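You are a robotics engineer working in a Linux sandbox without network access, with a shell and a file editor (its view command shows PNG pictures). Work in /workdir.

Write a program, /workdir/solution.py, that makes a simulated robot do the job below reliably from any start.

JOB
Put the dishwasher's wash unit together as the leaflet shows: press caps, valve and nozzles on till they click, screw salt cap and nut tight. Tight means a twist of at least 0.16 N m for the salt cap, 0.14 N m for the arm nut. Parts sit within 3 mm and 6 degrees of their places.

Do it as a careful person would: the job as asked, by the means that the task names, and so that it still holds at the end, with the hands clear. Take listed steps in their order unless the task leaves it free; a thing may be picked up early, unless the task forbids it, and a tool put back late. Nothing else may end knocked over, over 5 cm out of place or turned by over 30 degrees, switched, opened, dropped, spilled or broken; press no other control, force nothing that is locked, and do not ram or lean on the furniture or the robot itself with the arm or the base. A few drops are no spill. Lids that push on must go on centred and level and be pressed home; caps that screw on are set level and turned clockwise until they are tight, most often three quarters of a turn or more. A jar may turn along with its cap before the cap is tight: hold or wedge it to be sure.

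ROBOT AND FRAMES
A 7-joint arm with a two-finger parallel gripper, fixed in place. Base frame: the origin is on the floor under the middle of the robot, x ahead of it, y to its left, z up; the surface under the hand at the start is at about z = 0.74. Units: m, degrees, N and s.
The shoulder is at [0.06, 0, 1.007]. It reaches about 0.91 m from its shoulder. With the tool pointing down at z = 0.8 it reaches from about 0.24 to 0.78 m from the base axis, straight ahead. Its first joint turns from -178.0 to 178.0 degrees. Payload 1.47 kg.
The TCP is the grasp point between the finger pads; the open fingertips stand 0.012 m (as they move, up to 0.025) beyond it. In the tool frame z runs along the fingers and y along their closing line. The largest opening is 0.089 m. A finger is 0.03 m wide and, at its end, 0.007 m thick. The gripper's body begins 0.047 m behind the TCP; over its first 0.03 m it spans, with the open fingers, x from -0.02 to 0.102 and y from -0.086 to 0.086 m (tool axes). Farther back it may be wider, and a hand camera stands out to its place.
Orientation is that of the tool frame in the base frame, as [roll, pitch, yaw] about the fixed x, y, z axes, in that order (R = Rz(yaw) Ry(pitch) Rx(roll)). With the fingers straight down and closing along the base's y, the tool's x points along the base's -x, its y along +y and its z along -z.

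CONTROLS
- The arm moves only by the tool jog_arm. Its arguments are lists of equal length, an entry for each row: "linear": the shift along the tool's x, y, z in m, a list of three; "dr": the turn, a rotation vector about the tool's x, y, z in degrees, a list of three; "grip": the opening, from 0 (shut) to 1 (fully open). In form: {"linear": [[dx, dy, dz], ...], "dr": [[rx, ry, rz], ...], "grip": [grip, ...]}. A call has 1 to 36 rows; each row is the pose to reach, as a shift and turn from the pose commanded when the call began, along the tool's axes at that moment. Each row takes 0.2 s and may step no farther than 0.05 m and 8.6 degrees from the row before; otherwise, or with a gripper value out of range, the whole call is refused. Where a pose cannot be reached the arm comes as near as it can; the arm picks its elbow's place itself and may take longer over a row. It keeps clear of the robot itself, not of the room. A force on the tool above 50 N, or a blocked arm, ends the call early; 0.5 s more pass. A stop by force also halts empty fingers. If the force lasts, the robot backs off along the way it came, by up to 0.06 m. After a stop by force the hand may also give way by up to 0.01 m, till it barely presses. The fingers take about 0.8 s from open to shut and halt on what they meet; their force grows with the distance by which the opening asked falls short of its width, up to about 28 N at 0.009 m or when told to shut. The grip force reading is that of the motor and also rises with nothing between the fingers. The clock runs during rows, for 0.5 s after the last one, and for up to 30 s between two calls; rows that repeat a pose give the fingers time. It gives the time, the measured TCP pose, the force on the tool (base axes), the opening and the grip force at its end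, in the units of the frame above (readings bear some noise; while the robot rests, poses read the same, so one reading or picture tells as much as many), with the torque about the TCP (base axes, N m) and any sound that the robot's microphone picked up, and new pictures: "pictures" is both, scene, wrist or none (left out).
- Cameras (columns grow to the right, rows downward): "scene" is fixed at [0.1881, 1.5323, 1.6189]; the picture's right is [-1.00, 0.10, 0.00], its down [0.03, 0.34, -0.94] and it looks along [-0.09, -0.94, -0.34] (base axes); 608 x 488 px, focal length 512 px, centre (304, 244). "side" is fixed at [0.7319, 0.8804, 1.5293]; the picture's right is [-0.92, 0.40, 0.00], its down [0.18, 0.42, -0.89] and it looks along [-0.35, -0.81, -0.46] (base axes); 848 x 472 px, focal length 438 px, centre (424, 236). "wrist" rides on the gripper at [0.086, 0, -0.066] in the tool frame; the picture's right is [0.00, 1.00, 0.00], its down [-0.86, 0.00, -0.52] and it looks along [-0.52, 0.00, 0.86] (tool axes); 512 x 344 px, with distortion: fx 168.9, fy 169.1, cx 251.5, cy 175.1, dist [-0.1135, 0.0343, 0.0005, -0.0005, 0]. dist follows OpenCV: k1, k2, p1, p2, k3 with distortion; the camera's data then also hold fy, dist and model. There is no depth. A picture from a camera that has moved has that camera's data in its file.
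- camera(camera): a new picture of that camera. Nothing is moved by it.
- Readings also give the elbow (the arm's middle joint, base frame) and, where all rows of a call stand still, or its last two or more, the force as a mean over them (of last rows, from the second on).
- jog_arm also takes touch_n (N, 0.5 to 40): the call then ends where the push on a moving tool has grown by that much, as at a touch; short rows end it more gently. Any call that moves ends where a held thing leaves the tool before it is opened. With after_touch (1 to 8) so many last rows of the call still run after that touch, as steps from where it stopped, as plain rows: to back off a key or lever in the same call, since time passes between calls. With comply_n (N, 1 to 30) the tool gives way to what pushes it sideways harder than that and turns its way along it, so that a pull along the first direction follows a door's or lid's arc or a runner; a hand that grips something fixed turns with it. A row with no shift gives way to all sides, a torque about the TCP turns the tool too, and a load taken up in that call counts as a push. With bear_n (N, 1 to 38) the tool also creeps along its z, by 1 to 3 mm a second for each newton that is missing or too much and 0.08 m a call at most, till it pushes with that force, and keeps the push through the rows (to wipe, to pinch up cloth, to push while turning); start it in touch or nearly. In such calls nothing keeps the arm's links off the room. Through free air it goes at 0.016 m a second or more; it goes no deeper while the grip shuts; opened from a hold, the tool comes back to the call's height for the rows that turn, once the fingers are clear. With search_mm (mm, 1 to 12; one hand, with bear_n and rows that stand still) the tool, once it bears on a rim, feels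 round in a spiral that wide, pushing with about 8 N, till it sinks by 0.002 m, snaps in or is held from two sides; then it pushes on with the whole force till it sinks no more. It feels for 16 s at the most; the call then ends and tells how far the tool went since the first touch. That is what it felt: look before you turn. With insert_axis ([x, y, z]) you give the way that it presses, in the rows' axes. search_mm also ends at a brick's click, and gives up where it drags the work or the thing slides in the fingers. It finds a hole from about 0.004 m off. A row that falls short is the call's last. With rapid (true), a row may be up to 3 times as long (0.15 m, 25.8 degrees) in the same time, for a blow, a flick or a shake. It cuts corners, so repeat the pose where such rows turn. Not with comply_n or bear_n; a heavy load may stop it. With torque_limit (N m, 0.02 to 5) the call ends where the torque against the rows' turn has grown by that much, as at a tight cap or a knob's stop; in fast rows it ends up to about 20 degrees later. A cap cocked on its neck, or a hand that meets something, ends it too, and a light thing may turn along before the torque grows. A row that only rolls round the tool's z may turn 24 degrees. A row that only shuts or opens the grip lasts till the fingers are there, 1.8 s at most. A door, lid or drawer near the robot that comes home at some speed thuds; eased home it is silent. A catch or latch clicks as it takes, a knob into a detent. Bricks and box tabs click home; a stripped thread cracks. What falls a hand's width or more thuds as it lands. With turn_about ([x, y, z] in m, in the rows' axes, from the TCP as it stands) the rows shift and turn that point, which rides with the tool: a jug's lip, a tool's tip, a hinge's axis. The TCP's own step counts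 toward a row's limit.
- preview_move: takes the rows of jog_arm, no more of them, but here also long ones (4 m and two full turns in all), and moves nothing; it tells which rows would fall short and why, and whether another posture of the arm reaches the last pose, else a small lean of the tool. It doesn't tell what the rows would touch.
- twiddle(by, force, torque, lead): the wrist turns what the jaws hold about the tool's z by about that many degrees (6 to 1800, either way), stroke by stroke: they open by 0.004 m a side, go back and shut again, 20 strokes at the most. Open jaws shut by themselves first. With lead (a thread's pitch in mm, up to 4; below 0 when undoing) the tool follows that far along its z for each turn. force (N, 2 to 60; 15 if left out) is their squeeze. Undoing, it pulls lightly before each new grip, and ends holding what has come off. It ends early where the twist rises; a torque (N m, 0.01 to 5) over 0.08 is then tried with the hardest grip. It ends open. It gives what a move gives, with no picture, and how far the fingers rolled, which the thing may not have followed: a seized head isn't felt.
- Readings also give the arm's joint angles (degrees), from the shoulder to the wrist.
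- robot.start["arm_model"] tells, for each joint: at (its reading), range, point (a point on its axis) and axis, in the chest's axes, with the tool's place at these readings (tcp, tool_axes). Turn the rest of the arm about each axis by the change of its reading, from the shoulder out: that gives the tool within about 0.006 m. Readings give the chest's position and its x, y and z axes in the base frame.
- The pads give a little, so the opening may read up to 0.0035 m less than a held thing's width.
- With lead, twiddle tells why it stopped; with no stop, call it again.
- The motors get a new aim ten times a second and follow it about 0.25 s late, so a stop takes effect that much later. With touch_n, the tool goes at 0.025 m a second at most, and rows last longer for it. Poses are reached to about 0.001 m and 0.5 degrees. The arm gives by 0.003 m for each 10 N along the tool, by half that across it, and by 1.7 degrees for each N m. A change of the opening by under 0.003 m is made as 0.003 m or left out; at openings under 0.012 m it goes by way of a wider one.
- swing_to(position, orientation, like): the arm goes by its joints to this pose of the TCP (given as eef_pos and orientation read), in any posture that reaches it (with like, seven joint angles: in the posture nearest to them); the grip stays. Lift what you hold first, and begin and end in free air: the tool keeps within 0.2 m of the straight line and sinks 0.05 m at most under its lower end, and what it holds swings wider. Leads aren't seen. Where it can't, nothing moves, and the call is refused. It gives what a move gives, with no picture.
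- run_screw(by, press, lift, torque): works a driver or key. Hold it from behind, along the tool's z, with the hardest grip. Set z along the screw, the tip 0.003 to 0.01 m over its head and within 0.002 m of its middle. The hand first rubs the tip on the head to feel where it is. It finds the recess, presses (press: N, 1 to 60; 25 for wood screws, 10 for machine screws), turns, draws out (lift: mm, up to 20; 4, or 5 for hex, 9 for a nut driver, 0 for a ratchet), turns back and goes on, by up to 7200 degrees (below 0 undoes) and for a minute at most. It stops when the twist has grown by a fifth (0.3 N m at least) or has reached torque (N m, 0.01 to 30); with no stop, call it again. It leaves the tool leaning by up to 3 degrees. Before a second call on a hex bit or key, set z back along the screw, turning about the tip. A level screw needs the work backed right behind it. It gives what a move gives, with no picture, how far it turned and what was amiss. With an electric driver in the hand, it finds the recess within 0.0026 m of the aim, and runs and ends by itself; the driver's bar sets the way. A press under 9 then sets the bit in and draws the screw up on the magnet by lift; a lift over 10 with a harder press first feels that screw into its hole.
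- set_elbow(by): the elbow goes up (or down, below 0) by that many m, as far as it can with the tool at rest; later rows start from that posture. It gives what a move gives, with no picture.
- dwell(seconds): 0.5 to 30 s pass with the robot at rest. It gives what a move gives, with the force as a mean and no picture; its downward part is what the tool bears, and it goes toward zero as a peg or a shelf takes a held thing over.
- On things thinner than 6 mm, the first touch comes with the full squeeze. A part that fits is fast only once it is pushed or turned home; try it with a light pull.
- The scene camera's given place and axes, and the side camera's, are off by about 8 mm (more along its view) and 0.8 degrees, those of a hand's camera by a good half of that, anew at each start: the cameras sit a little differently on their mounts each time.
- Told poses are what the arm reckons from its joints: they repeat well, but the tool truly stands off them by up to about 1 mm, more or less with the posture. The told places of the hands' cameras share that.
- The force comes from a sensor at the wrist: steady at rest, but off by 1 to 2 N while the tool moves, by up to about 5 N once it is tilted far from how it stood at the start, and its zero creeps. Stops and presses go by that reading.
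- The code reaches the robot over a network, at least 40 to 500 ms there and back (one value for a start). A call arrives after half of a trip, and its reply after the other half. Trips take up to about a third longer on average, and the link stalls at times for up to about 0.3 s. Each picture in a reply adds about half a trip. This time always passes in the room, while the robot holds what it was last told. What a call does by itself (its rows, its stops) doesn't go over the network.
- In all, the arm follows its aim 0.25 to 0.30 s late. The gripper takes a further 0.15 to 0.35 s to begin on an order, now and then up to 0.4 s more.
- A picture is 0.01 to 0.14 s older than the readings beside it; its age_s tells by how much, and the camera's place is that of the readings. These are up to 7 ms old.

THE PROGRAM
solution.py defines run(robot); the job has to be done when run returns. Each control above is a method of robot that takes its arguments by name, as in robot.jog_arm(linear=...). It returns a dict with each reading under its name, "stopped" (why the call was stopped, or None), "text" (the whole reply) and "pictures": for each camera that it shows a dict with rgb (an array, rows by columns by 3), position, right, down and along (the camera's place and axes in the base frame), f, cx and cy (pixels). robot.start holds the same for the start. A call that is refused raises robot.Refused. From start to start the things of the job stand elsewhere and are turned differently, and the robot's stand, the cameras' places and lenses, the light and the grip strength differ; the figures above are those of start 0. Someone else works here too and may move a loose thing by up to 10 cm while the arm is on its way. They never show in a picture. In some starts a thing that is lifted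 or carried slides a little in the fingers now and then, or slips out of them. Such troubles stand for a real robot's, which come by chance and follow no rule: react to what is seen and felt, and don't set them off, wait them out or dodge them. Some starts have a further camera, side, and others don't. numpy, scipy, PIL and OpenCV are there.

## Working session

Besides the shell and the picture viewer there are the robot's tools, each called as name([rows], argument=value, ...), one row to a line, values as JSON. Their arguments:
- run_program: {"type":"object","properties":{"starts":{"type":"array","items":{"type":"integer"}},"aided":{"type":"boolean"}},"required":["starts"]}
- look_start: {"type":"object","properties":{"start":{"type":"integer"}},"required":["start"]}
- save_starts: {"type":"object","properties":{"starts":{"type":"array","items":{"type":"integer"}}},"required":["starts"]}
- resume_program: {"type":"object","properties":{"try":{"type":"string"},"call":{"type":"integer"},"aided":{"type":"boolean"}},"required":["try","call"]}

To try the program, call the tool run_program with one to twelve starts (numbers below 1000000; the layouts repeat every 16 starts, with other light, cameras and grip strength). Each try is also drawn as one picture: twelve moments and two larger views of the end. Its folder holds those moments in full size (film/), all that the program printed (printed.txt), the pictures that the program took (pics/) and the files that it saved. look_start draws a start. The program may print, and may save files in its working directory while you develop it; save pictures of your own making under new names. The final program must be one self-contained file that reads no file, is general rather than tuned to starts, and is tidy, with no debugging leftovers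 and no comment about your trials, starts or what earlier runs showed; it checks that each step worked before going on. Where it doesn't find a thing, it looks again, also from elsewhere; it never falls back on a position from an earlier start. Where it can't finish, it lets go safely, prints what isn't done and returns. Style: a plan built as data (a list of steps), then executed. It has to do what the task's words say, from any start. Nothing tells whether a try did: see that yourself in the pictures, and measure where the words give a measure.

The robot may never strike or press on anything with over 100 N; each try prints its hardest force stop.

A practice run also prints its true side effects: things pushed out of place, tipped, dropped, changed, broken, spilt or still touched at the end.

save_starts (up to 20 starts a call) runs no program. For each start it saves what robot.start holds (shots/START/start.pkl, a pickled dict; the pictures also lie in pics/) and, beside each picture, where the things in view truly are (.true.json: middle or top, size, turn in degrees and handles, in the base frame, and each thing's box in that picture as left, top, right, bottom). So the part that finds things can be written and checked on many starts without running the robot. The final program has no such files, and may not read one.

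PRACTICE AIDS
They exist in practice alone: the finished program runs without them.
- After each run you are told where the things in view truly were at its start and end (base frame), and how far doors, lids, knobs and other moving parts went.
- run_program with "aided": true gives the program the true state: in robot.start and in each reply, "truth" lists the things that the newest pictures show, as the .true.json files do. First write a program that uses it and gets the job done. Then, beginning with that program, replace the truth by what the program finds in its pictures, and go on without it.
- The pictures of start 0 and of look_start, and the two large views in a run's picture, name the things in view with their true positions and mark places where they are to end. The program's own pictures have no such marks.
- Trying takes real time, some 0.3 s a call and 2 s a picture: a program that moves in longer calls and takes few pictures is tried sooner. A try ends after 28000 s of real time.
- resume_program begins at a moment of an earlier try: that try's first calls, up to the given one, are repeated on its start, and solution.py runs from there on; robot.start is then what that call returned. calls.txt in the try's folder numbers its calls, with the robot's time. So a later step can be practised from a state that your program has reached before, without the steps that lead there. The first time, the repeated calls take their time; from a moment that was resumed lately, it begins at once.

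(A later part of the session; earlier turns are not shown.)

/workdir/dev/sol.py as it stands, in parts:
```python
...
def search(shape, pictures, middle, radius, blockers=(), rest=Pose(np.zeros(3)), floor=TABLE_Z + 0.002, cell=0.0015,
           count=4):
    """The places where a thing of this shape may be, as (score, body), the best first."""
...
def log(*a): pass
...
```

```bash
cd /workdir && for s in 0 1 2 3 4 5 6 7 9 10 12 15; do echo "--- $s: $(tail -1 runs/009_start$s/log.txt)"; grep -E "=====|TROUBLE|GIVEN UP" runs/009_start$s/log.txt | awk '/=====/{h=$0;next}{if(h!=""){print h; h=""}; print}' | cut -c1-130 | uniq -c | cut -c5- ; done
```

```text
--- 0: real 4385 cpu 238 calls 985
  1 ===== lay the coarse filter (-88, -50)
  1    TROUBLE the coarse filter does not go onto its seat
  1    TROUBLE the part slipped out of the fingers
  3    TROUBLE the coarse filter does not stay in its place
  1    GIVEN UP
  1 ===== press the blue nozzle (-45, 0)
  1    TROUBLE the blue nozzle does not show in its place
  1 ===== press the blue nozzle (77, 0)
  1    TROUBLE the arm did not get there (stopped in row 13: the force on the tool passed its limit at 51 N (the readings are from aft
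  1    TROUBLE the arm did not get there (it fell short)
  1    TROUBLE the part slipped out of the fingers
  1    TROUBLE the blue nozzle does not stay in its place
  1    TROUBLE the arm did not get there (it fell short)
  1    GIVEN UP
--- 1: real 4565 cpu 210 calls 1308
  1 ===== lay the sump sieve (72, -52)
  1    TROUBLE the sump sieve does not go onto its seat
  1 ===== press the blue nozzle (-77, 0)
  1    TROUBLE the blue nozzle is not on its seat
  4    TROUBLE the blue nozzle does not stay in its place
  1    GIVEN UP
  1 ===== press the blue nozzle (77, 0)
  5    TROUBLE the blue nozzle does not stay in its place
  1    GIVEN UP
  1 ===== press the orange nozzle (-109, 0)
  2    TROUBLE the orange nozzle met no seat
  2    TROUBLE the orange nozzle is not on its seat
  1    TROUBLE the orange nozzle met no seat
  1    GIVEN UP
  1 ===== press the orange nozzle (109, 0)
  1    TROUBLE the orange nozzle is not on its seat
  1    TROUBLE the orange nozzle does not stay in its place
  2    TROUBLE the fingers did not close on the orange nozzle
  1    TROUBLE the orange nozzle does not stay in its place
  1    GIVEN UP
--- 2: real 7135 cpu 279 calls 1857
  1 ===== press the blue nozzle (-77, 0)
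  1    TROUBLE the blue nozzle is not on its seat
  2    TROUBLE the blue nozzle does not stay in its place
  1    TROUBLE the blue nozzle does not show in its place
  1 ===== press the blue nozzle (77, 0)
  5    TROUBLE the blue nozzle was not found
  1    GIVEN UP
  1 ===== press the orange nozzle (-109, 0)
  1    TROUBLE the orange nozzle does not go onto its seat
  2    TROUBLE the orange nozzle is not on its seat
  2    TROUBLE the orange nozzle does not stay in its place
  1    GIVEN UP
  1 ===== press the orange nozzle (109, 0)
  5    TROUBLE the orange nozzle does not stay in its place
  1    GIVEN UP
--- 3: real 5270 cpu 329 calls 1167
  1 ===== lay the sump sieve (72, -52)
  3    TROUBLE the sump sieve does not stay in its place
  1 ===== press the blue nozzle (45, 0)
  1    TROUBLE the blue nozzle does not click home
  1 ===== press the blue nozzle (77, 0)
  5    TROUBLE the blue nozzle cannot be reached
  1    GIVEN UP
  1 ===== press the orange nozzle (-109, 0)
  1    TROUBLE the orange nozzle met no seat
  1    TROUBLE the orange nozzle is not on its seat
  1    TROUBLE the orange nozzle met no seat
  1 ===== press the orange nozzle (109, 0)
  5    TROUBLE the orange nozzle cannot be reached
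  1    GIVEN UP
--- 4: real 5569 cpu 522 calls 1288
  1 ===== press the blue nozzle (-77, 0)
  1    TROUBLE the blue nozzle met no seat
  1 ===== press the orange nozzle (-109, 0)
  1    TROUBLE the orange nozzle is not on its seat
  1    TROUBLE the orange nozzle does not show in its place
  1    TROUBLE the orange nozzle is not on its seat
  1    TROUBLE the fingers did not close on the orange nozzle
  1    TROUBLE the orange nozzle does not stay in its place
  1    GIVEN UP
  1 ===== press the orange nozzle (109, 0)
  1    TROUBLE the orange nozzle cannot be reached
  1    TROUBLE the orange nozzle does not show in its place
  3    TROUBLE the arm did not get there (it fell short)
  1    GIVEN UP
--- 5: real 9159 cpu 856 calls 2650
  1 ===== lay the salt strainer (96, 52)
  1    TROUBLE the arm did not get there (it fell short)
  1    TROUBLE the salt strainer does not go onto its seat
  3    TROUBLE the fingers met something beside the salt strainer
  1    GIVEN UP
  1 ===== screw the salt cap (96, 52)
  5    TROUBLE the salt cap does not go onto its seat
  1    GIVEN UP
  1 ===== lay the fine filter (-88, -50)
  5    TROUBLE the fine filter was not found
  1    GIVEN UP
  1 ===== lay the sump sieve (72, -52)
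  2    TROUBLE the sump sieve does not show in its place
  2    TROUBLE the sump sieve does not stay in its place
  1    TROUBLE the sump sieve does not show in its place
  1    GIVEN UP
  1 ===== press the blue nozzle (-45, 0)
  2    TROUBLE the blue nozzle does not go onto its seat
  1    TROUBLE the blue nozzle is not on its seat
  1    TROUBLE the blue nozzle does not click home
  1 ===== press the blue nozzle (45, 0)
  1    TROUBLE the blue nozzle does not show in its place
  4    TROUBLE the blue nozzle cannot be reached
  1    GIVEN UP
  1 ===== press the blue nozzle (-77, 0)
  5    TROUBLE the blue nozzle cannot be reached
  1    GIVEN UP
  1 ===== press the blue nozzle (77, 0)
  5    TROUBLE the blue nozzle cannot be reached
  1    GIVEN UP
  1 ===== press the orange nozzle (-109, 0)
  2    TROUBLE the orange nozzle met no seat
  3    TROUBLE the orange nozzle is not on its seat
  1    GIVEN UP
  1 ===== press the orange nozzle (109, 0)
  2    TROUBLE the orange nozzle met no seat
  3    TROUBLE the orange nozzle does not stay in its place
  1    GIVEN UP
--- 6: real 4253 cpu 265 calls 1118
  1 ===== lay the sump sieve (72, -52)
  5    TROUBLE the sump sieve does not stay in its place
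  1    GIVEN UP
  1 ===== press the orange nozzle (-109, 0)
  1    TROUBLE the orange nozzle met no seat
  1    TROUBLE the orange nozzle does not click home
  1    TROUBLE the orange nozzle is not on its seat
  2    TROUBLE the orange nozzle does not stay in its place
  1    GIVEN UP
  1 ===== press the orange nozzle (109, 0)
  5    TROUBLE the orange nozzle does not stay in its place
  1    GIVEN UP
--- 7: real 3718 cpu 119 calls 905
  1 ===== press the orange nozzle (-109, 0)
  1    TROUBLE the orange nozzle is not on its seat
  4    TROUBLE the orange nozzle met no seat
  1    GIVEN UP
  1 ===== press the orange nozzle (109, 0)
  1    TROUBLE the orange nozzle is not on its seat
  4    TROUBLE the orange nozzle does not stay in its place
  1    GIVEN UP
--- 9: real 5908 cpu 575 calls 1661
  1 ===== lay the sump sieve (72, -52)
  5    TROUBLE the sump sieve does not stay in its place
  1    GIVEN UP
  1 ===== press the blue nozzle (-45, 0)
  1    TROUBLE the blue nozzle does not show in its place
  1 ===== press the blue nozzle (45, 0)
  2    TROUBLE the blue nozzle is not on its seat
  2    TROUBLE the blue nozzle does not stay in its place
  1    TROUBLE the blue nozzle does not click home
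  1    GIVEN UP
  1 ===== press the blue nozzle (-77, 0)
  5    TROUBLE the blue nozzle cannot be reached
  1    GIVEN UP
  1 ===== press the blue nozzle (77, 0)
  5    TROUBLE the blue nozzle cannot be reached
  1    GIVEN UP
  1 ===== press the orange nozzle (-109, 0)
  1    TROUBLE the orange nozzle met no seat
  1    TROUBLE the orange nozzle is not on its seat
  1    TROUBLE the orange nozzle does not click home
  2    TROUBLE the orange nozzle does not stay in its place
  1    GIVEN UP
  1 ===== press the orange nozzle (109, 0)
  4    TROUBLE the orange nozzle does not stay in its place
  1    TROUBLE the fingers met something beside the orange nozzle
  1    GIVEN UP
--- 10: real 4471 cpu 390 calls 1085
  1 ===== press the blue nozzle (77, 0)
  1    TROUBLE the blue nozzle is not on its seat
  1    TROUBLE the blue nozzle does not stay in its place
  3    TROUBLE the blue nozzle cannot be reached
  1    GIVEN UP
  1 ===== press the orange nozzle (-109, 0)
  1    TROUBLE the orange nozzle met no seat
  1 ===== press the orange nozzle (109, 0)
  1    TROUBLE the orange nozzle is not on its seat
  1    TROUBLE the orange nozzle does not stay in its place
  1    TROUBLE the orange nozzle is not on its seat
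  2    TROUBLE the orange nozzle does not stay in its place
  1    GIVEN UP
--- 12: real 4236 cpu 130 calls 990
  1 ===== press the blue nozzle (-77, 0)
  1    TROUBLE the blue nozzle does not show in its place
  1    TROUBLE the blue nozzle is not on its seat
  1    TROUBLE the fingers did not close on the blue nozzle
  2    TROUBLE the blue nozzle does not stay in its place
  1    GIVEN UP
  1 ===== press the blue nozzle (77, 0)
  2    TROUBLE the blue nozzle does not stay in its place
  3    TROUBLE the fingers did not close on the blue nozzle
  1    GIVEN UP
--- 15: real 4558 cpu 457 calls 1075
  1 ===== lay the sump sieve (72, -52)
  1    TROUBLE the sump sieve does not go onto its seat
  3    TROUBLE the sump sieve does not stay in its place
  1 ===== press the blue nozzle (-77, 0)
  1    TROUBLE the blue nozzle does not click home
  4    TROUBLE the blue nozzle cannot be reached
  1    GIVEN UP
  1 ===== press the blue nozzle (77, 0)
  5    TROUBLE the blue nozzle cannot be reached
  1    GIVEN UP
  1 ===== press the orange nozzle (-109, 0)
  2    TROUBLE the orange nozzle met no seat
  1 ===== press the orange nozzle (109, 0)
  1    TROUBLE the orange nozzle is not on its seat
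  4    TROUBLE the orange nozzle cannot be reached
  1    GIVEN UP
```

```bash
cd /workdir && cp -r src old/src009 && awk '/===== press the blue nozzle \(-45/{p=1} p' runs/009_start7/log.txt | cut -c1-210 | head -150
```

```text
===== press the blue nozzle (-45, 0)
  #386 t817 jog_arm 19  p[557.1, 72.9, 806.5] F[0.4, -0.6, 0.3] Tz0.00 w37.7/0 j3,7 -5,-2
  #387 picture
   nadir [ 0.2   0.31 -0.04] 0.96 0.96
  #388 t820 jog_arm 8  p[644.3, 85.7, 793.4] F[0.2, -0.4, 0.2] Tz0.00 w25.2/0 j3,7 -4,-2
  #389 picture
   hover [-0.18 -0.14  0.21] 0.9
  #390 t822 jog_arm 5 {'touch_n': 4} p[644.2, 85.4, 774.1] F[0.1, -0.4, 0.3] Tz0.01 w25.2/0 j3,7 -4,-2
  #391 t823 jog_arm 1  p[644.3, 85.4, 774.3] F[0.3, -0.6, 0.5] Tz0.01 w15.9/28 j3,7 -4,-2
   in hand [ 0.02 -0.06 30.3 ] roll 0 tilt 0
  #392 picture
   seen -0.22 [ 0.1 -2.5  0. ] 0.86 43
  #393 t829 jog_arm 23  p[483.2, 454.1, 895.1] F[0.3, -0.5, 0.2] Tz0.00 w15.9/28 j3,7 -14,145
  #394 picture
   seen 0.18 [ 0.  -1.5  0. ] 0.93 45
   base [ 0.36 -0.12 -0.34] 0.02 0.96 80
   arm [-0.33  0.1   0.98] yaw -0.03 lean 0.8 0.79 87 1
   spot [-2.36 -0.44] [ 1.15 -2.11]
  #395 t830 jog_arm 5  p[482.7, 453.2, 886.6] F[0.1, -0.4, 0.3] Tz0.00 w15.9/28 j3,7 -14,145
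   over [-0.53 -0.41] 76.3
  #396 t833 jog_arm 14 {'touch_n': 3} p[483.1, 453.5, 885.3] F[0.3, -0.1, 0.8] Tz0.00 w15.9/28 j3,7 -14,145 stopped in row 8: the force on the tool changed by as much as was asked; the commanded pose now lies o
   down [-0.13 -0.11] 75.0 F [0.2 0.3 0.5]
   X touch [ 1.29 -2.2 ] d -0.8 F [-0.35  0.1   0.5 ]
  #397 t834 jog_arm 4  p[482.8, 453.6, 884.3] F[1.0, 1.2, 3.1] Tz0.00 w15.9/28 j3,7 -14,145
   X push6 [ 1.18 -2.52] d 0.2 F [-1.72  0.29  2.59]
  #398 t835 jog_arm 3  p[483.3, 453.5, 884.1] F[-0.1, 1.2, 3.0] Tz-0.01 w15.9/28 j3,7 -14,145
   X eased [ 1.18 -2.06] d 0.4 F [-1.42 -0.52  2.53]
  #399 t837 jog_arm 4  p[483.0, 453.0, 884.7] F[0.8, 2.6, 2.3] Tz0.00 w15.9/28 j3,7 -14,145
   X side1 [ 1.58 -2.16] d -0.2 F [-2.78 -0.06  1.93]
  #400 t838 jog_arm 4  p[482.8, 454.0, 884.1] F[0.1, -1.1, 1.7] Tz0.00 w15.9/28 j3,7 -14,145
   X side-1 [ 0.85 -2.64] d 0.4 F [0.48 0.19 1.64]
  #401 t839 jog_arm 2  p[482.9, 453.5, 884.6] F[0.3, 1.2, 1.3] Tz0.00 w15.9/28 j3,7 -14,145
   X stiffness 6 3.3 depth 0.4
  #402 t841 jog_arm 5  p[482.9, 453.7, 882.8] F[1.1, 1.8, 5.4] Tz0.00 w15.9/28 j3,7 -14,145
   X push11 [ 0.83 -2.37] d 1.7 F [-2.56  0.34  5.22]
  #403 t842 jog_arm 4  p[482.8, 453.8, 883.0] F[0.9, 1.5, 3.5] Tz0.01 w15.9/28 j3,7 -14,145
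   X eased [ 0.88 -2.54] d 1.5 F [-1.99  0.24  3.15]
  #404 t844 jog_arm 4  p[482.4, 453.7, 883.3] F[1.3, 3.6, 2.6] Tz0.01 w15.9/28 j3,7 -14,145
   X side1 [ 0.99 -2.9 ] d 1.2 F [-4.06 -0.03  2.42]
  #405 t845 jog_arm 4  p[483.2, 454.1, 882.9] F[-0.7, -0.9, 3.7] Tz-0.01 w15.9/28 j3,7 -14,145
   X side-1 [ 0.63 -2.29] d 1.6 F [ 0.77 -0.69  3.64]
  #406 t846 jog_arm 2  p[483.0, 453.9, 883.0] F[0.5, 1.0, 3.6] Tz0.00 w15.9/27 j3,7 -14,145
   X stiffness 11 4.8 depth 1.5
  #407 t848 jog_arm 6  p[482.4, 453.4, 882.1] F[0.9, 1.8, 9.5] Tz0.00 w15.9/27 j3,7 -14,145
   push 16 [-2.94 -0.27] d 2.4 F [0.79 2.21 9.07]
  #408 t850 jog_arm 6  p[482.2, 453.5, 881.1] F[1.4, 2.3, 15.0] Tz0.01 w15.9/28 j3,7 -14,145
   push 21 [-2.98  0.07] d 3.4 F [ 1.32  2.8  14.69]
  #409 t852 jog_arm 7  p[482.3, 453.7, 881.4] F[0.5, 0.9, 8.4] Tz-0.01 w15.9/28 j3,7 -14,145
  #410 t854 jog_arm 1  p[482.5, 453.3, 882.2] F[0.2, -0.3, 0.5] Tz0.00 w24.9/0 j3,7 -14,145
  #411 t855 jog_arm 3  p[482.4, 453.8, 902.8] F[0.0, -0.3, 0.3] Tz-0.01 w24.9/0 j3,7 -14,145
  #412 t857 jog_arm 1  p[482.5, 453.7, 902.9] F[0.0, -0.2, 0.4] Tz0.00 w0.0/22 j3,7 -14,145
  #413 t859 jog_arm 14 {'touch_n': 3} p[483.1, 454.4, 893.2] F[-0.1, -0.2, 1.6] Tz0.00 w0.0/23 j3,7 -14,145 stopped in row 10: the force on the tool changed by as much as was asked; the commanded pose now lies 
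   top met [0.61 0.41 5.31]
  #414 t861 jog_arm 6  p[482.7, 454.2, 892.8] F[0.5, 0.7, 7.4] Tz0.01 w0.0/22 j3,7 -14,145
   press 12 F [0.57 0.98 6.96] at [0.21 0.21 4.91]
  #415 t863 jog_arm 6  p[481.8, 453.9, 892.3] F[1.0, 1.5, 13.3] Tz0.01 w0.0/22 j3,7 -14,145
   press 19 F [ 0.93  1.74 13.14] at [-0.69 -0.09  4.41]
  #416 t865 jog_arm 6  p[481.7, 453.8, 890.6] F[0.9, 1.9, 19.6] Tz0.00 w0.0/22 j3,7 -14,145
   press 26 F [ 0.97  2.13 19.38] at [-0.79 -0.19  2.71]
  #417 t867 jog_arm 6  p[481.0, 453.9, 886.8] F[3.4, 5.2, 22.1] Tz0.05 w0.0/22 j3,7 -14,145 heard: snap
   press 32 F [ 3.31  5.31 21.76] at [-1.49 -0.09 -1.09]
  #418 t869 jog_arm 9  p[481.7, 454.1, 887.0] F[0.7, 1.2, 10.9] Tz0.00 w0.0/22 j3,7 -14,145
  #419 t871 jog_arm 5  p[480.1, 451.4, 923.9] F[0.2, -0.3, 0.4] Tz0.00 w0.0/23 j3,7 -14,145
  #420 picture
   base [-0.02 -0.34 -0.28] -0.0 0.98 85
   arm [-0.34 -0.15  0.29] yaw 4.14 lean 0.4 0.91 121 1
   check [-0.11 -0.02 -0.46] -0.0 0.9
===== press the blue nozzle (45, 0)
  #421 t876 jog_arm 22  p[587.6, 38.5, 806.0] F[0.0, -0.1, 0.6] Tz-0.01 w0.0/22 j3,7 -10,-4
  #422 picture
   nadir [-0.18 -0.    0.01] 1.0 1.0
  #423 t879 jog_arm 8  p[675.4, 44.7, 794.0] F[0.2, -0.3, 0.3] Tz0.00 w24.9/0 j3,7 -10,-5
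  #424 picture
   hover [-0.29  0.17 -0.04] 0.99
  #425 t881 jog_arm 6 {'touch_n': 4} p[674.2, 45.2, 773.5] F[0.1, -0.3, 0.2] Tz0.00 w24.9/0 j3,7 -10,-6
  #426 t882 jog_arm 1  p[674.3, 45.1, 773.7] F[0.1, -0.5, 0.5] Tz0.00 w15.7/28 j3,7 -10,-6
   in hand [ 0.31  0.3  29.7 ] roll 0 tilt 0
  #427 picture
   seen -0.01 [ 0.1 -1.   0. ] 0.77 44
  #428 t887 jog_arm 19  p[459.8, 367.2, 895.2] F[0.4, -0.2, 0.3] Tz0.00 w15.7/28 j3,7 11,-27
  #429 picture
   seen -0.51 [ 0.  -0.5  0. ] 0.93 43
   base [0.13 1.55 0.03] 0.07 0.99 90
   arm [0.04 0.15 2.63] yaw 3.92 lean 0.6 0.79 91 1
   spot [0. 0.] [0. 0.]
  #430 t888 jog_arm 5  p[460.9, 368.1, 887.0] F[0.2, -0.2, 0.1] Tz0.00 w15.7/27 j3,7 11,-27
   over [0.21 0.12] 77.3
  #431 t891 jog_arm 14 {'touch_n': 3} p[461.0, 367.8, 883.6] F[0.1, -0.4, 1.5] Tz-0.01 w15.7/28 j3,7 11,-27 stopped in row 11: the force on the tool changed by as much as was asked; the commanded pose now lies 
   down [ 0.31 -0.18] 73.9 F [-0.1 -0.2  1.4]
   X touch [0.1  0.35] d 0.3 F [ 0.22 -0.05  1.4 ]
  #432 t893 jog_arm 4  p[460.8, 367.6, 883.3] F[0.5, 0.3, 3.0] Tz-0.01 w15.7/28 j3,7 11,-27
   X push6 [0.29 0.26] d 0.6 F [-0.57  0.26  2.96]
  #433 t894 jog_arm 3  p[460.8, 367.7, 883.3] F[0.2, -0.3, 3.0] Tz0.00 w15.7/28 j3,7 11,-27
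   X eased [0.24 0.18] d 0.6 F [ 0.1  -0.07  2.8 ]
  #434 t895 jog_arm 4  p[460.4, 367.4, 883.4] F[1.0, 2.4, 2.7] Tz-0.01 w15.7/28 j3,7 11,-27
   X side1 [ 0.53 -0.13] d 0.5 F [-2.34  0.29  2.56]
  #435 t897 jog_arm 4  p[460.6, 367.7, 883.2] F[0.1, -1.3, 3.8] Tz-0.01 w15.7/28 j3,7 11,-27
   X side-1 [ 0.39 -0.02] d 0.7 F [1.07 0.17 3.78]
  #436 t898 jog_arm 2  p[460.6, 367.6, 883.2] F[0.3, 0.4, 3.4] Tz0.00 w15.7/28 j3,7 11,-27
   X stiffness 6 3.4 depth 0.6
  #437 t900 jog_arm 5  p[460.3, 367.2, 882.1] F[0.3, 0.6, 6.7] Tz0.00 w15.7/28 j3,7 11,-27
   X push11 [ 0.75 -0.13] d 1.8 F [-0.71 -0.15  6.5 ]
  #438 t901 jog_arm 4  p[460.4, 367.3, 882.3] F[0.4, 0.6, 3.5] Tz0.00 w15.7/28 j3,7 11,-27
   X eased [ 0.73 -0.11] d 1.6 F [-0.82  0.01  3.46]
  #439 t902 jog_arm 4  p[460.0, 367.2, 882.5] F[1.2, 1.8, 3.0] Tz-0.01 w15.7/28 j3,7 11,-27
   X side1 [ 0.82 -0.47] d 1.4 F [-2.29  0.52  2.85]
  #440 t904 jog_arm 4  p[460.5, 367.7, 882.4] F[-0.7, -2.3, 4.5] Tz0.01 w15.7/28 j3,7 11,-27
   X side-1 [ 0.47 -0.18] d 1.5 F [ 2.26 -0.51  4.45]
  #441 t905 jog_arm 2  p[460.5, 367.5, 882.4] F[0.1, 0.4, 3.5] Tz0.00 w15.7/28 j3,7 11,-27
   X stiffness 11 4.6 depth 1.6
  #442 t907 jog_arm 6  p[459.8, 367.5, 881.3] F[0.6, -0.2, 10.5] Tz-0.01 w15.7/28 j3,7 11,-27
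   push 16 [-0.68 -0.33] d 2.6 F [ 0.51  0.17 10.26]
  #443 t909 jog_arm 6  p[459.5, 367.3, 879.5] F[1.4, 1.0, 13.8] Tz-0.02 w15.7/28 j3,7 11,-27
   push 21 [-0.86 -0.34] d 4.4 F [ 1.26  1.33 13.76]
  #444 t910 jog_arm 6  p[459.8, 367.5, 879.9] F[0.7, 0.9, 6.0] Tz-0.01 w15.7/27 j3,7 11,-27
  #445 t913 jog_arm 1  p[459.6, 367.5, 880.5] F[0.3, -0.1, 0.3] Tz0.00 w24.9/0 j3,7 11,-27
  #446 t914 jog_arm 3  p[459.9, 367.8, 902.3] F[0.2, -0.1, 0.4] Tz0.00 w24.9/0 j3,7 11,-27
  #447 t916 jog_arm 1  p[459.9, 367.8, 902.3] F[0.2, -0.2, 0.4] Tz-0.01 w0.0/22 j3,7 11,-27
  #448 t918 jog_arm 13 {'touch_n': 3} p[460.1, 367.5, 893.5] F[0.0, -0.5, 1.5] Tz0.00 w0.0/22 j3,7 11,-27 stopped in row 9: the force on the tool changed by as much as was asked; the commanded pose now lies on 
   top met [ 0.12 -0.37  5.61]
  #449 t920 jog_arm 6  p[459.7, 367.3, 892.6] F[0.4, -1.0, 7.7] Tz-0.02 w0.0/22 j3,7 11,-27
   press 12 F [ 0.21 -0.77  7.26] at [-0.28 -0.57  4.71]
  #450 t922 jog_arm 6  p[459.2, 367.1, 891.4] F[0.4, -0.8, 15.1] Tz-0.01 w0.0/22 j3,7 11,-27
   press 19 F [ 0.16 -0.73 14.6 ] at [-0.78 -0.77  3.51]
  #451 t923 jog_arm 6  p[458.8, 366.6, 887.1] F[1.2, 0.2, 16.1] Tz-0.02 w0.0/22 j3,7 11,-27 heard: snap
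   press 26 F [ 1.11  0.12 15.46] at [-1.18 -1.27 -0.79]
  #452 t925 jog_arm 7  p[459.0, 367.0, 887.8] F[1.0, 0.9, 6.6] Tz-0.02 w0.0/22 j3,7 11,-27
  #453 t927 jog_arm 5  p[457.8, 364.6, 928.9] F[0.2, 0.0, 0.3] Tz-0.01 w0.0/23 j3,7 12,-27
  #454 picture
   base [-0.31 -0.43  0.08] -0.11 0.99 94
   arm [0.26 0.09 0.93] yaw 3.01 lean 0.3 0.73 140 1
   check [-0.26 -0.12  0.73] -0.0 0.88
===== press the blue nozzle (-77, 0)
  #455 t931 jog_arm 14  p[530.7, 111.3, 804.5] F[0.4, -0.2, 0.6] Tz0.00 w0.0/24 j3,7 -3,-1
  #456 picture
   nadir [ 0.26  0.15 -0.08] 0.96 0.96
  #457 t933 jog_arm 8  p[614.8, 131.2, 793.1] F[0.3, -0.2, 0.3] Tz0.00 w24.9/0 j3,7 -2,-2
  #458 picture
   hover [-0.28 -0.21  0.3 ] 0.92
  #459 t935 jog_arm 5 {'touch_n': 4} p[615.3, 130.7, 774.8] F[0.2, -0.1, 0.6] Tz0.00 w24.9/0 j3,7 -3,-1
  #460 t937 jog_arm 1  p[615.2, 130.7, 774.7] F[0.3, -0.3, 0.7] Tz0.00 w15.9/28 j3,7 -3,-1
   in hand [-0.26 -0.13 30.7 ] roll 0 tilt 0
  #461 picture
   seen -0.44 [ 0.1 -2.1  0. ] 0.89 45
  #462 t942 jog_arm 23  p[491.5, 486.0, 897.0] F[0.2, -0.3, 0.5] Tz0.00 w15.9/28 j3,7 -14,145
  #463 picture
   seen -0.05 [-0. -1. -0.] 0.91 46
   base [ 0.36 -0.11 -0.15] 0.03 0.98 65
   arm [ 0.05 -0.26 -0.38] yaw 3.21 lean 0.2 0.74 102 1
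   spot [-0.88  2.23] [-1.94 -1.42]
```

View /workdir/runs/009_start7/film.png

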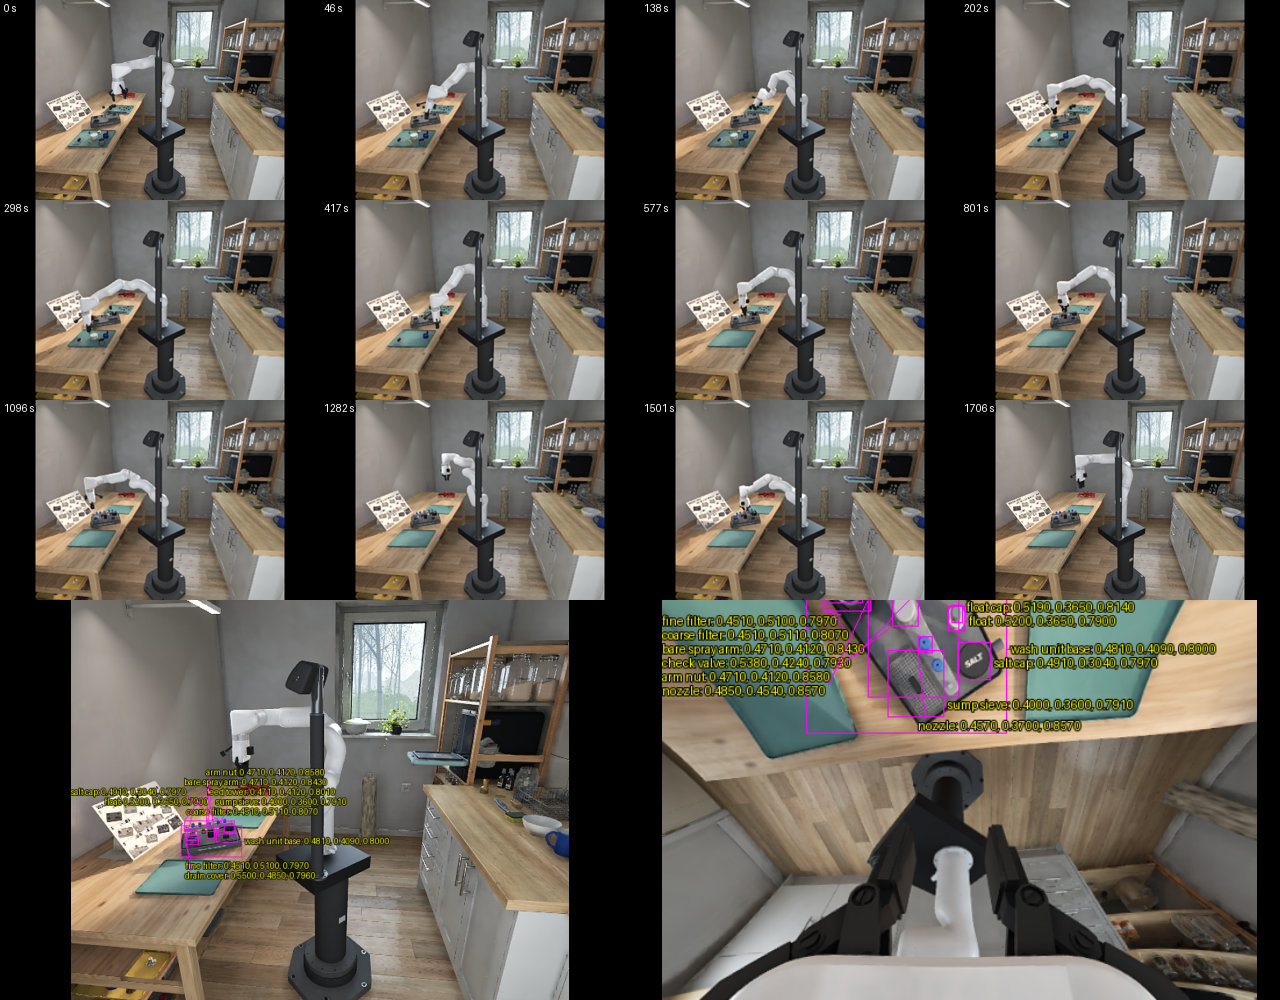

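```bash
cd /workdir && cat > dev/noz.py <<'EOF'
import re,sys,glob
run=sys.argv[1]; pat=sys.argv[2]
num=lambda s:[float(x) for x in re.findall(r'-?\d+\.?\d*',s)]
for f in sorted(glob.glob(f'runs/{run}_start*/log.txt'),key=lambda s:int(re.search(r'start(\d+)',s)[1])):
    s=re.search(r'start(\d+)',f)[1]; head=''; row=None; arm=''; seen=[]; call=0
    def flush():
        global row
        if row: print(row)
        row=None
    for l in open(f):
        t=l.strip()
        if t.startswith('#'):
            call=int(re.match(r'#(\d+)',t)[1])
            if row and 'heard' in t: row+=' '+t.split('heard:')[1].strip()[:5].upper()
        if l.startswith('====='): flush(); head=t
        if not re.search(pat,head): continue
        if t.startswith('in hand'): seen=[]; tilt=t.split()[-1]
        if t.startswith('seen'): seen.append(num(t)[0])
        if t.startswith('arm '): v=num(t); arm=f'y{v[3]:.0f} l{v[4]:.1f} m{v[5]:.2f}'
        if t.startswith('spot'):
            flush(); v=num(t); row=f"{s:>2} #{call} {num(head)[0]:.0f} t{tilt} {arm} sl{seen[-1]-seen[0]:+.1f} sp({v[2]:+.1f},{v[3]:+.1f})"
        if not row: 
            continue
        if t.startswith('X touch'): v=num(t); row+=f' | {v[2]:.1f}'
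        if t.startswith('X push'): v=num(t); row+=f' {v[3]:.1f}/{v[6]:.0f}'
        if t.startswith('X stiff'): v=num(t); row+=f' k{v[1]:.1f}'
        if t.startswith('push '): v=num(t); row+=f' {v[3]:.1f}/{v[6]:.0f}'
        if t.startswith('top met'): row+=f' top{num(t)[2]:.1f}'
        if t.startswith('check'): row+=f' chk{num(t)[-1]:.1f}'
        if t.startswith('TROUBLE'): row+=' !'+t[-18:]; flush()
    flush()
EOF
python3 dev/noz.py 009 'blue'
```

```text
 0 #665 -45 t0 y1 l0.9 m0.63 sl+0.4 sp(+0.0,+0.0) | -0.2 0.6/4 k2.0 1.5/7 k3.7 2.3/11 3.2/16 top-1.9 chk0.0 chk0.0 chk0.0 ! show in its place
 0 #726 -45 t0 y-8 l0.7 m0.61 sl+0.3 sp(+0.0,+0.0) | -2.4 -1.9/5 k2.3 -1.2/9 k2.8
 0 #740 -45 t0 y-8 l0.3 m0.61 sl+0.5 sp(+0.1,-1.3) | -2.6 -1.7/5 k2.6 -1.1/9 k2.5
 0 #754 -45 t0 y-8 l0.7 m0.61 sl+0.0 sp(+1.3,+0.1) | -2.6 -1.7/4 k2.0 -1.2/9 k2.5
 0 #768 -45 t0 y-9 l0.8 m0.54 sl+0.4 sp(-0.1,+1.3) | 0.3 1.0/4 k3.0 2.2/7 k3.1 3.1/12 4.8/17 top5.9 SNAP chk0.9
 0 #802 45 t0 y-14 l0.2 m0.70 sl+0.1 sp(+0.9,-2.2) | 0.1 0.6/5 k0.2 2.4/6 k2.1
 0 #818 45 t0 y-16 l0.3 m0.72 sl-0.2 sp(+0.0,+0.0) | 0.7 1.2/3 k3.5 2.5/7 k3.4 4.2/11 SNAP 8.5/12 chk0.8
 0 #845 -77 t0 y-13 l0.4 m0.79 sl+0.3 sp(+0.0,+0.0) | 1.9 2.5/4 k4.6 3.6/7 k2.3 4.8/11 6.8/16 top4.5 SNAP chk0.9
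 1 #460 -45 t0 y1 l0.6 m0.75 sl-0.9 sp(+2.2,-0.8) | 0.6 0.7/3 k4.8 1.6/5 k6.0 2.4/8 4.5/14 top6.2 SNAP chk0.7
 1 #494 45 t0 y0 l0.6 m0.77 sl-0.1 sp(+0.0,+0.0) | 0.5 1.4/3 k3.2 1.9/6 k5.2 2.7/10 SNAP 8.5/10 chk0.9
 1 #521 -77 t0 y1 l0.2 m0.79 sl-0.5 sp(+2.4,-0.5) | 1.1 1.6/4 k1.8 2.1/7 k2.5
 1 #539 -77 t0 y-3 l0.1 m0.75 sl-0.7 sp(+0.0,+0.0) | 1.1 1.6/3 k1.8 2.1/7 k2.6 2.4/10 3.4/15 !is not on its seat
 2 #356 -45 t0 y-1 l0.7 m0.50 sl+0.1 sp(+2.3,+0.6) | 0.4 0.8/4 k1.9 0.9/7 k2.1
 2 #372 -45 t0 y-5 l0.2 m0.60 sl-0.1 sp(+0.0,+0.0) | 0.1 0.5/3 k5.0 1.9/6 k4.0 2.7/9 4.4/14 top5.3 SNAP chk0.8
 2 #407 45 t0 y-4 l0.1 m0.66 sl+0.1 sp(+0.0,+0.0) | 0.2 1.1/4 k3.4 1.9/7 k5.4 2.8/11 4.6/17 top5.7 SNAP chk0.9
 2 #441 -77 t0 y-5 l0.5 m0.78 sl+0.1 sp(-0.6,-2.3) | 1.4 1.7/3 k2.8 3.3/6 k5.1 4.1/9 5.5/15 !is not on its seat
 2 #607 -77 t0 y-5 l0.6 m0.58 sl-0.2 sp(+0.0,+0.0) | 1.5 1.9/3 k3.6 2.6/8 k4.6 2.9/10 3.7/16 top-1.6 chk0.0 chk0.0 chk0.0 ! show in its place
 2 #668 -77 t0 y-5 l0.7 m0.56 sl+0.5 sp(+0.0,+0.0) | 1.5 2.3/3 k4.5 3.2/5 k5.7 4.3/9 5.6/16 top4.3 SNAP chk0.9
 3 #590 -45 t0 y-0 l1.1 m0.72 sl-0.6 sp(-1.9,+1.5) | 0.2 0.6/5 k1.1 0.7/8 k1.5
 3 #606 -45 t0 y0 l0.8 m0.69 sl-0.8 sp(+0.0,+0.0) | 0.7 1.3/4 k3.8 2.1/6 k3.8 2.9/10 4.7/16 top5.7 SNAP chk0.9
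 3 #640 45 t0 y-2 l0.0 m0.64 sl-0.1 sp(+0.0,+0.0) | 0.2 0.9/3 k3.3 1.7/6 k2.7 2.6/10 3.7/17 top1.5 !oes not click home
 3 #695 45 t0 y1 l0.2 m0.62 sl+0.1 sp(+0.0,+0.0) | -6.0 -5.4/2 k2.9 -5.1/9 k2.2
 3 #710 45 t0 y0 l0.2 m0.74 sl-0.1 sp(-0.6,-1.2) | -6.0 -5.3/4 k2.3 -5.1/9 k2.5
 3 #725 45 t0 y-1 l0.8 m0.71 sl+0.0 sp(+1.2,-0.6) | 0.5 0.6/4 k1.5 1.3/8 k2.2
 3 #741 45 t0 y0 l0.3 m0.65 sl-0.0 sp(+0.6,+1.2) | 0.4 0.5/3 k2.8 1.9/6 k2.9 2.8/11 4.5/17 top5.7 SNAP chk0.9
 3 #776 -77 t0 y6 l1.1 m0.75 sl-0.7 sp(+2.4,-0.3) | 1.4 2.0/3 k1.7 2.5/8 k2.0
 3 #794 -77 t0 y1 l0.5 m0.83 sl-0.9 sp(+0.0,+0.0) | 1.6 2.2/4 k3.8 3.3/6 k2.2 4.5/11 6.3/16 top4.8 SNAP chk0.9
 4 #409 -45 t0 y0 l0.6 m0.58 sl+0.8 sp(+0.0,+0.0) | 0.0 1.0/4 k3.4 1.7/7 k3.8 2.6/12 4.4/17 top5.1 SNAP chk0.9
 4 #444 45 t0 y1 l0.1 m0.73 sl-0.0 sp(-2.4,-0.5) | 0.0 0.5/4 k4.1 2.1/7 k4.3 2.7/12 4.4/17 top5.8 SNAP chk0.9
 4 #478 -77 t0 y-1 l0.9 m0.76 sl+1.1 sp(+0.0,+0.0) | 1.6 2.1/4 k1.7 2.6/8 k1.4
 4 #496 -77 t0 y-6 l0.6 m0.75 sl+1.1 sp(-0.8,+1.0) | 1.7 2.3/4 k1.9 2.8/8 k1.9
 4 #514 -77 t0 y-13 l0.3 m0.77 sl+1.0 sp(-0.9,-0.9) !nozzle met no seat
 4 #548 -77 t0 y0 l0.5 m0.77 sl+0.8 sp(+0.0,+0.0) | 1.3 1.9/4 k2.2 2.7/8 k2.2
 4 #566 -77 t0 y5 l0.1 m0.71 sl+1.1 sp(-0.6,+1.1) | 1.4 2.2/3 k5.1 3.5/6 k4.0 4.5/9 6.3/15 top4.7 SNAP chk0.9
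 4 #601 77 t0 y7 l0.8 m0.84 sl-0.0 sp(-1.9,-1.5) | 2.0 2.5/4 k3.8 4.1/7 k4.6 4.8/12 6.7/16 top4.9 SNAP chk0.9
 5 #1218 -45 t0 y-0 l1.2 m0.74 sl+0.1 sp(+0.0,+0.0) | -1.2 -0.8/3 k2.9 0.3/7 k3.1
 5 #1234 -45 t0 y-1 l1.2 m0.83 sl-1.0 sp(-1.0,-0.9) | -0.7 -0.3/5 k2.9 0.6/7 k3.0
 5 #1250 -45 t0 y-1 l1.0 m0.58 sl+0.1 sp(+0.9,-1.0) | -1.2 -0.7/4 k2.7 0.2/6 k3.4
 5 #1266 -45 t0 y-0 l1.3 m0.74 sl-0.5 sp(+1.0,+0.9) | -1.2 -0.9/5 k0.4 -0.8/8 k2.1
 5 #1282 -45 t0 y6 l1.2 m0.84 sl+0.1 sp(-0.8,+1.1) | -1.1 -0.8/4 k1.9 -0.5/8 k1.8
 5 #1298 -45 t0 y6 l1.2 m0.72 sl-0.1 sp(-2.0,-1.4) | -1.2 -0.7/5 k3.5 0.3/7 k4.2
 5 #1314 -45 t0 y7 l1.3 m0.71 sl+0.3 sp(-0.5,-2.4) | -1.0 -0.6/4 k3.9 0.4/7 k3.8
 5 #1330 -45 t0 y10 l1.2 m0.71 sl+0.1 sp(+1.2,-2.0) | -2.8 -1.6/3 k4.0 -1.1/8 k3.7
 5 #1346 -45 t0 y8 l1.0 m0.65 sl+0.4 sp(+2.4,-0.5) | -1.8 -1.4/5 k3.8 -1.4/8 k3.6
 5 #1362 -45 t0 y8 l1.3 m0.69 sl+0.1 sp(+2.0,+1.3) | -1.8 -1.3/5 k4.3 -1.0/8 k2.3
 5 #1378 -45 t0 y5 l1.1 m0.78 sl-0.0 sp(+0.4,+2.4) | -1.2 -0.8/4 k2.5 0.2/6 k2.4
 5 #1394 -45 t0 y1 l1.3 m0.74 sl+0.2 sp(-1.5,+1.9) | -0.9 -0.5/4 k2.8 0.7/7 k3.3
 5 #1410 -45 t0 y-1 l1.4 m0.84 sl+0.1 sp(-2.4,+0.1) | -0.9 -0.7/4 k2.5 0.6/8 k3.0 !t go onto its seat
 5 #1465 -45 t0 y-1 l1.0 m0.66 sl-0.1 sp(+0.0,+0.0) | -1.7 -1.3/4 k2.6 0.3/8 k3.3
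 5 #1481 -45 t0 y-1 l1.3 m0.76 sl+0.1 sp(-1.0,-0.9) | -1.4 -0.9/4 k3.2 -0.0/7 k3.3
 5 #1497 -45 t0 y-1 l1.2 m0.80 sl+0.4 sp(+0.9,-1.0) | -1.6 -1.1/4 k2.9 0.1/7 k2.8
 5 #1512 -45 t0 y-0 l1.2 m0.77 sl+0.6 sp(+1.0,+0.9) | -2.0 -1.3/4 k3.2 -0.0/7 k2.8
 5 #1528 -45 t0 y-2 l1.3 m0.86 sl+0.3 sp(-0.9,+0.9) | -2.6 -1.4/4 k3.3 -0.5/6 k3.6
 5 #1544 -45 t0 y-4 l1.3 m0.79 sl+0.5 sp(-1.7,-1.7) | -2.7 -1.1/3 k2.0 0.1/8 k2.5
 5 #1560 -45 t0 y-3 l1.2 m0.83 sl+0.5 sp(-0.0,-2.4) | -2.4 -1.9/5 k3.0 -1.5/9 k3.2
 5 #1575 -45 t0 y-3 l1.3 m0.84 sl+0.9 sp(+1.7,-1.7) | -3.0 -2.4/5 k2.4 -1.5/10 k3.3
 5 #1589 -45 t0 y-4 l1.4 m0.84 sl+0.9 sp(+2.4,-0.0) | -2.8 -2.3/4 k2.7 -1.8/9 k3.6
 5 #1603 -45 t0 y-4 l0.9 m0.76 sl+0.8 sp(+1.7,+1.7) | -2.7 -2.0/4 k2.5 -1.7/9 k3.0
 5 #1618 -45 t0 y-4 l1.0 m0.80 sl+0.8 sp(-0.0,+2.4) | -2.4 -1.8/5 k1.2 -0.2/6 k3.7
 5 #1634 -45 t0 y-9 l0.1 m0.55 sl+0.4 sp(-1.8,+1.6) | -1.7 -0.7/4 k3.4 0.5/8 k3.8
 5 #1650 -45 t0 y-12 l1.0 m0.76 sl+1.0 sp(-2.4,-0.3) | -2.0 -0.8/4 k3.5 0.4/8 k3.4 !t go onto its seat
 5 #1697 -45 t0 y-12 l0.8 m0.79 sl-0.3 sp(+0.0,+0.0) | -1.0 -0.1/4 k3.6 0.8/7 k3.4 1.3/11 2.4/19 !is not on its seat
 5 #1745 -45 t0 y-13 l0.8 m0.63 sl-0.0 sp(+0.0,+0.0) | -0.0 0.4/3 k3.6 1.5/6 k2.3
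 5 #1761 -45 t0 y-15 l0.8 m0.67 sl+0.2 sp(-0.7,-1.1) | -0.2 0.6/4 k3.4 1.5/6 k3.2 2.5/11 3.4/18 top3.1 !oes not click home
 5 #1816 -45 t0 y-13 l0.9 m0.76 sl-0.0 sp(+0.0,+0.0) | 0.5 1.2/3 k3.8 2.5/7 k2.4
 5 #1832 -45 t0 y-14 l0.8 m0.67 sl+0.1 sp(-0.7,-1.1) | 0.4 1.4/3 k3.3 2.5/7 k3.7 4.0/9 SNAP 8.8/11 chk0.9
 5 #1859 45 t0 y-15 l0.6 m0.68 sl+0.2 sp(-0.1,-2.4) | -0.0 0.6/4 k1.9 1.0/8 k2.8 1.1/11 1.5/19 top-3.3 chk0.0 chk0.0 chk0.0 ! show in its place
 6 #525 -45 t0 y-0 l0.7 m0.69 sl+0.7 sp(+0.9,+2.2) | 0.3 0.7/4 k1.6 2.1/5 k3.8 3.0/8 SNAP 8.3/11 chk0.9
 6 #552 45 t0 y-6 l0.4 m0.69 sl+0.2 sp(+0.0,+0.0) | 0.5 0.8/3 k3.5 1.9/6 k4.1 2.8/10 4.9/15 top6.4 SNAP chk0.9
 6 #586 -77 t0 y-4 l0.2 m0.72 sl+0.8 sp(-1.6,-1.8) | 1.5 2.2/3 k5.0 3.5/6 k3.5 4.3/8 6.8/14 top4.6 SNAP chk0.9
 6 #620 77 t0 y-5 l0.3 m0.77 sl+0.3 sp(+0.0,+0.0) | 1.6 2.4/3 k4.2 3.8/7 k4.1 5.5/10 7.2/15 top5.0 SNAP chk0.9
 7 #394 -45 t0 y-0 l0.8 m0.79 sl+0.4 sp(+1.1,-2.1) | -0.8 0.2/3 k3.3 1.7/5 k4.8 2.4/9 3.4/15 top5.3 SNAP chk0.9
 7 #429 45 t0 y4 l0.6 m0.79 sl-0.5 sp(+0.0,+0.0) | 0.3 0.6/3 k3.4 1.8/6 k4.6 2.6/10 4.4/14 top5.6 SNAP chk0.9
 7 #463 -77 t0 y3 l0.2 m0.74 sl+0.4 sp(-1.9,-1.4) | 1.5 1.9/2 k3.4 3.6/5 k4.7 4.5/9 6.7/14 top4.3 SNAP chk0.9
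 7 #498 77 t0 y6 l0.2 m0.81 sl-0.5 sp(+0.0,+0.0) | 1.8 2.5/3 k3.2 3.9/6 k4.4 4.9/10 6.8/14 top4.2 SNAP chk0.9
 9 #555 -45 t0 y0 l1.1 m0.68 sl-0.0 sp(+0.0,+0.0) | -0.3 0.5/4 k4.6 1.3/6 k4.9 2.2/10 2.9/16 top-2.4 chk0.2 chk0.1 chk0.1 ! show in its place
 9 #616 -45 t0 y1 l0.9 m0.74 sl+0.1 sp(+0.0,+0.0) | -1.5 -0.9/4 k0.4 -0.6/7 k0.4
 9 #632 -45 t0 y1 l1.0 m0.68 sl+0.0 sp(+0.9,-1.0) | -0.6 0.0/4 k0.6 0.2/7 k-0.0
 9 #648 -45 t0 y1 l0.9 m0.65 sl-0.2 sp(+1.0,+0.9) | 0.0 0.2/3 k0.3 0.7/8 k0.4
 9 #664 -45 t0 y1 l1.1 m0.69 sl-1.2 sp(-0.9,+1.0) | -0.8 -0.6/3 k0.3 0.1/7 k0.1
 9 #680 -45 t0 y0 l1.0 m0.69 sl-0.9 sp(-0.9,-0.9) | -0.2 0.2/4 k1.6 0.2/6 k4.7
 9 #696 -45 t0 y-0 l0.9 m0.74 sl-1.2 sp(+1.6,-1.7) | 0.4 0.6/3 k1.5 2.6/5 k5.1 3.4/9 5.4/14 top5.8 SNAP chk0.9
 9 #730 45 t0 y2 l0.4 m0.43 sl-0.7 sp(+1.6,-1.8) | 0.3 0.5/3 k1.7 1.0/7 k0.3
 9 #746 45 t0 y1 l0.6 m0.60 sl-0.6 sp(+0.0,+0.0) | 0.7 0.9/3 k3.0 1.5/7 k3.6 1.4/9 1.9/15 !is not on its seat
 9 #794 45 t0 y5 l0.0 m0.56 sl-0.3 sp(+0.0,+0.0) | -0.0 0.7/3 k4.3 1.5/6 k3.4 2.4/9 3.1/14 !is not on its seat
 9 #983 45 t0 y4 l1.2 m0.68 sl-0.6 sp(+0.0,+0.0) | 0.2 0.4/3 k2.6 0.8/7 k4.9 1.0/10 1.3/14 top5.5 !oes not click home
10 #391 -45 t0 y-1 l0.1 m0.70 sl+0.0 sp(+0.0,+0.0) | 0.4 1.0/4 k5.2 2.1/7 k5.6 2.6/10 4.6/15 top5.8 SNAP chk0.9
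10 #425 45 t0 y1 l1.7 m0.81 sl-0.9 sp(-1.4,+1.9) | 0.7 1.2/4 k4.4 2.0/6 k3.9 2.9/10 5.1/14 top5.4 SNAP chk0.9
10 #459 -77 t0 y0 l0.2 m0.72 sl+0.0 sp(+0.0,+0.0) | 1.4 2.2/3 k5.4 3.3/6 k5.3 4.4/11 6.3/15 top4.5 SNAP chk0.9
10 #494 77 t0 y2 l1.2 m0.77 sl-0.6 sp(-1.8,+1.6) | 1.6 2.0/3 k4.6 3.2/5 k5.8 3.9/9 5.4/15 !is not on its seat
12 #373 -45 t0 y1 l1.0 m0.71 sl+0.1 sp(+0.0,+0.0) | 0.4 1.5/3 k3.5 2.2/6 k3.3 3.9/10 SNAP 8.5/12 chk0.8
12 #400 45 t0 y1 l0.7 m0.80 sl-0.4 sp(-1.4,+1.9) | 0.0 0.5/6 k-0.2 0.8/10 k0.1
12 #415 45 t0 y0 l0.0 m0.60 sl-0.4 sp(+0.0,+0.0) | -0.3 0.7/4 k4.5 1.8/7 k4.8 2.7/13 4.2/19 top6.3 SNAP chk0.9
12 #450 -77 t0 y-0 l0.2 m0.65 sl-0.1 sp(+0.0,+0.0) | 1.1 1.8/3 k4.3 3.3/7 k3.9 3.9/10 5.5/17 top-3.3 chk0.3 chk0.3 chk0.2 ! show in its place
12 #511 -77 t0 y1 l0.4 m0.67 sl+0.4 sp(+0.0,+0.0) | -6.5 -5.5/2 k2.5 -4.9/8 k3.2
12 #526 -77 t0 y1 l0.5 m0.78 sl+0.8 sp(-0.5,+1.2) | -6.3 -5.5/2 k2.6 -5.1/6 k3.1
12 #541 -77 t0 y1 l0.5 m0.74 sl+0.7 sp(-1.2,-0.6) | -6.4 -5.5/3 k2.1 -5.1/7 k3.1
12 #556 -77 t0 y0 l0.3 m0.78 sl+0.6 sp(+0.6,-1.2) | -6.5 -5.5/3 k2.9 -5.0/7 k2.9
12 #571 -77 t0 y-0 l0.5 m0.74 sl+0.8 sp(+1.2,+0.6) | -6.6 -5.7/2 k2.4 -4.8/6 k0.9
12 #586 -77 t0 y-0 l0.2 m0.78 sl+0.7 sp(-1.1,+2.1) | -6.0 -1.2/-3 k1.9 1.3/5 k4.4 3.5/9 THUD  13.5/11 !is not on its seat
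15 #583 -45 t0 y-0 l1.1 m0.47 sl+1.0 sp(+0.0,+0.0) | -0.1 0.7/3 k4.8 1.6/7 k4.8 2.4/11 4.4/17 top6.0 SNAP chk0.9
15 #618 45 t0 y-1 l0.5 m0.69 sl-0.3 sp(+2.1,-1.1) | 0.9 1.2/4 k4.7 2.4/9 k4.0 3.1/13 5.2/18 top5.9 SNAP chk0.9
15 #652 -77 t0 y-2 l0.3 m0.65 sl+1.1 sp(+0.0,+0.0) | 1.2 1.9/3 k1.8 2.3/7 k2.5 3.1/12 3.6/18 top4.8 !oes not click home
```

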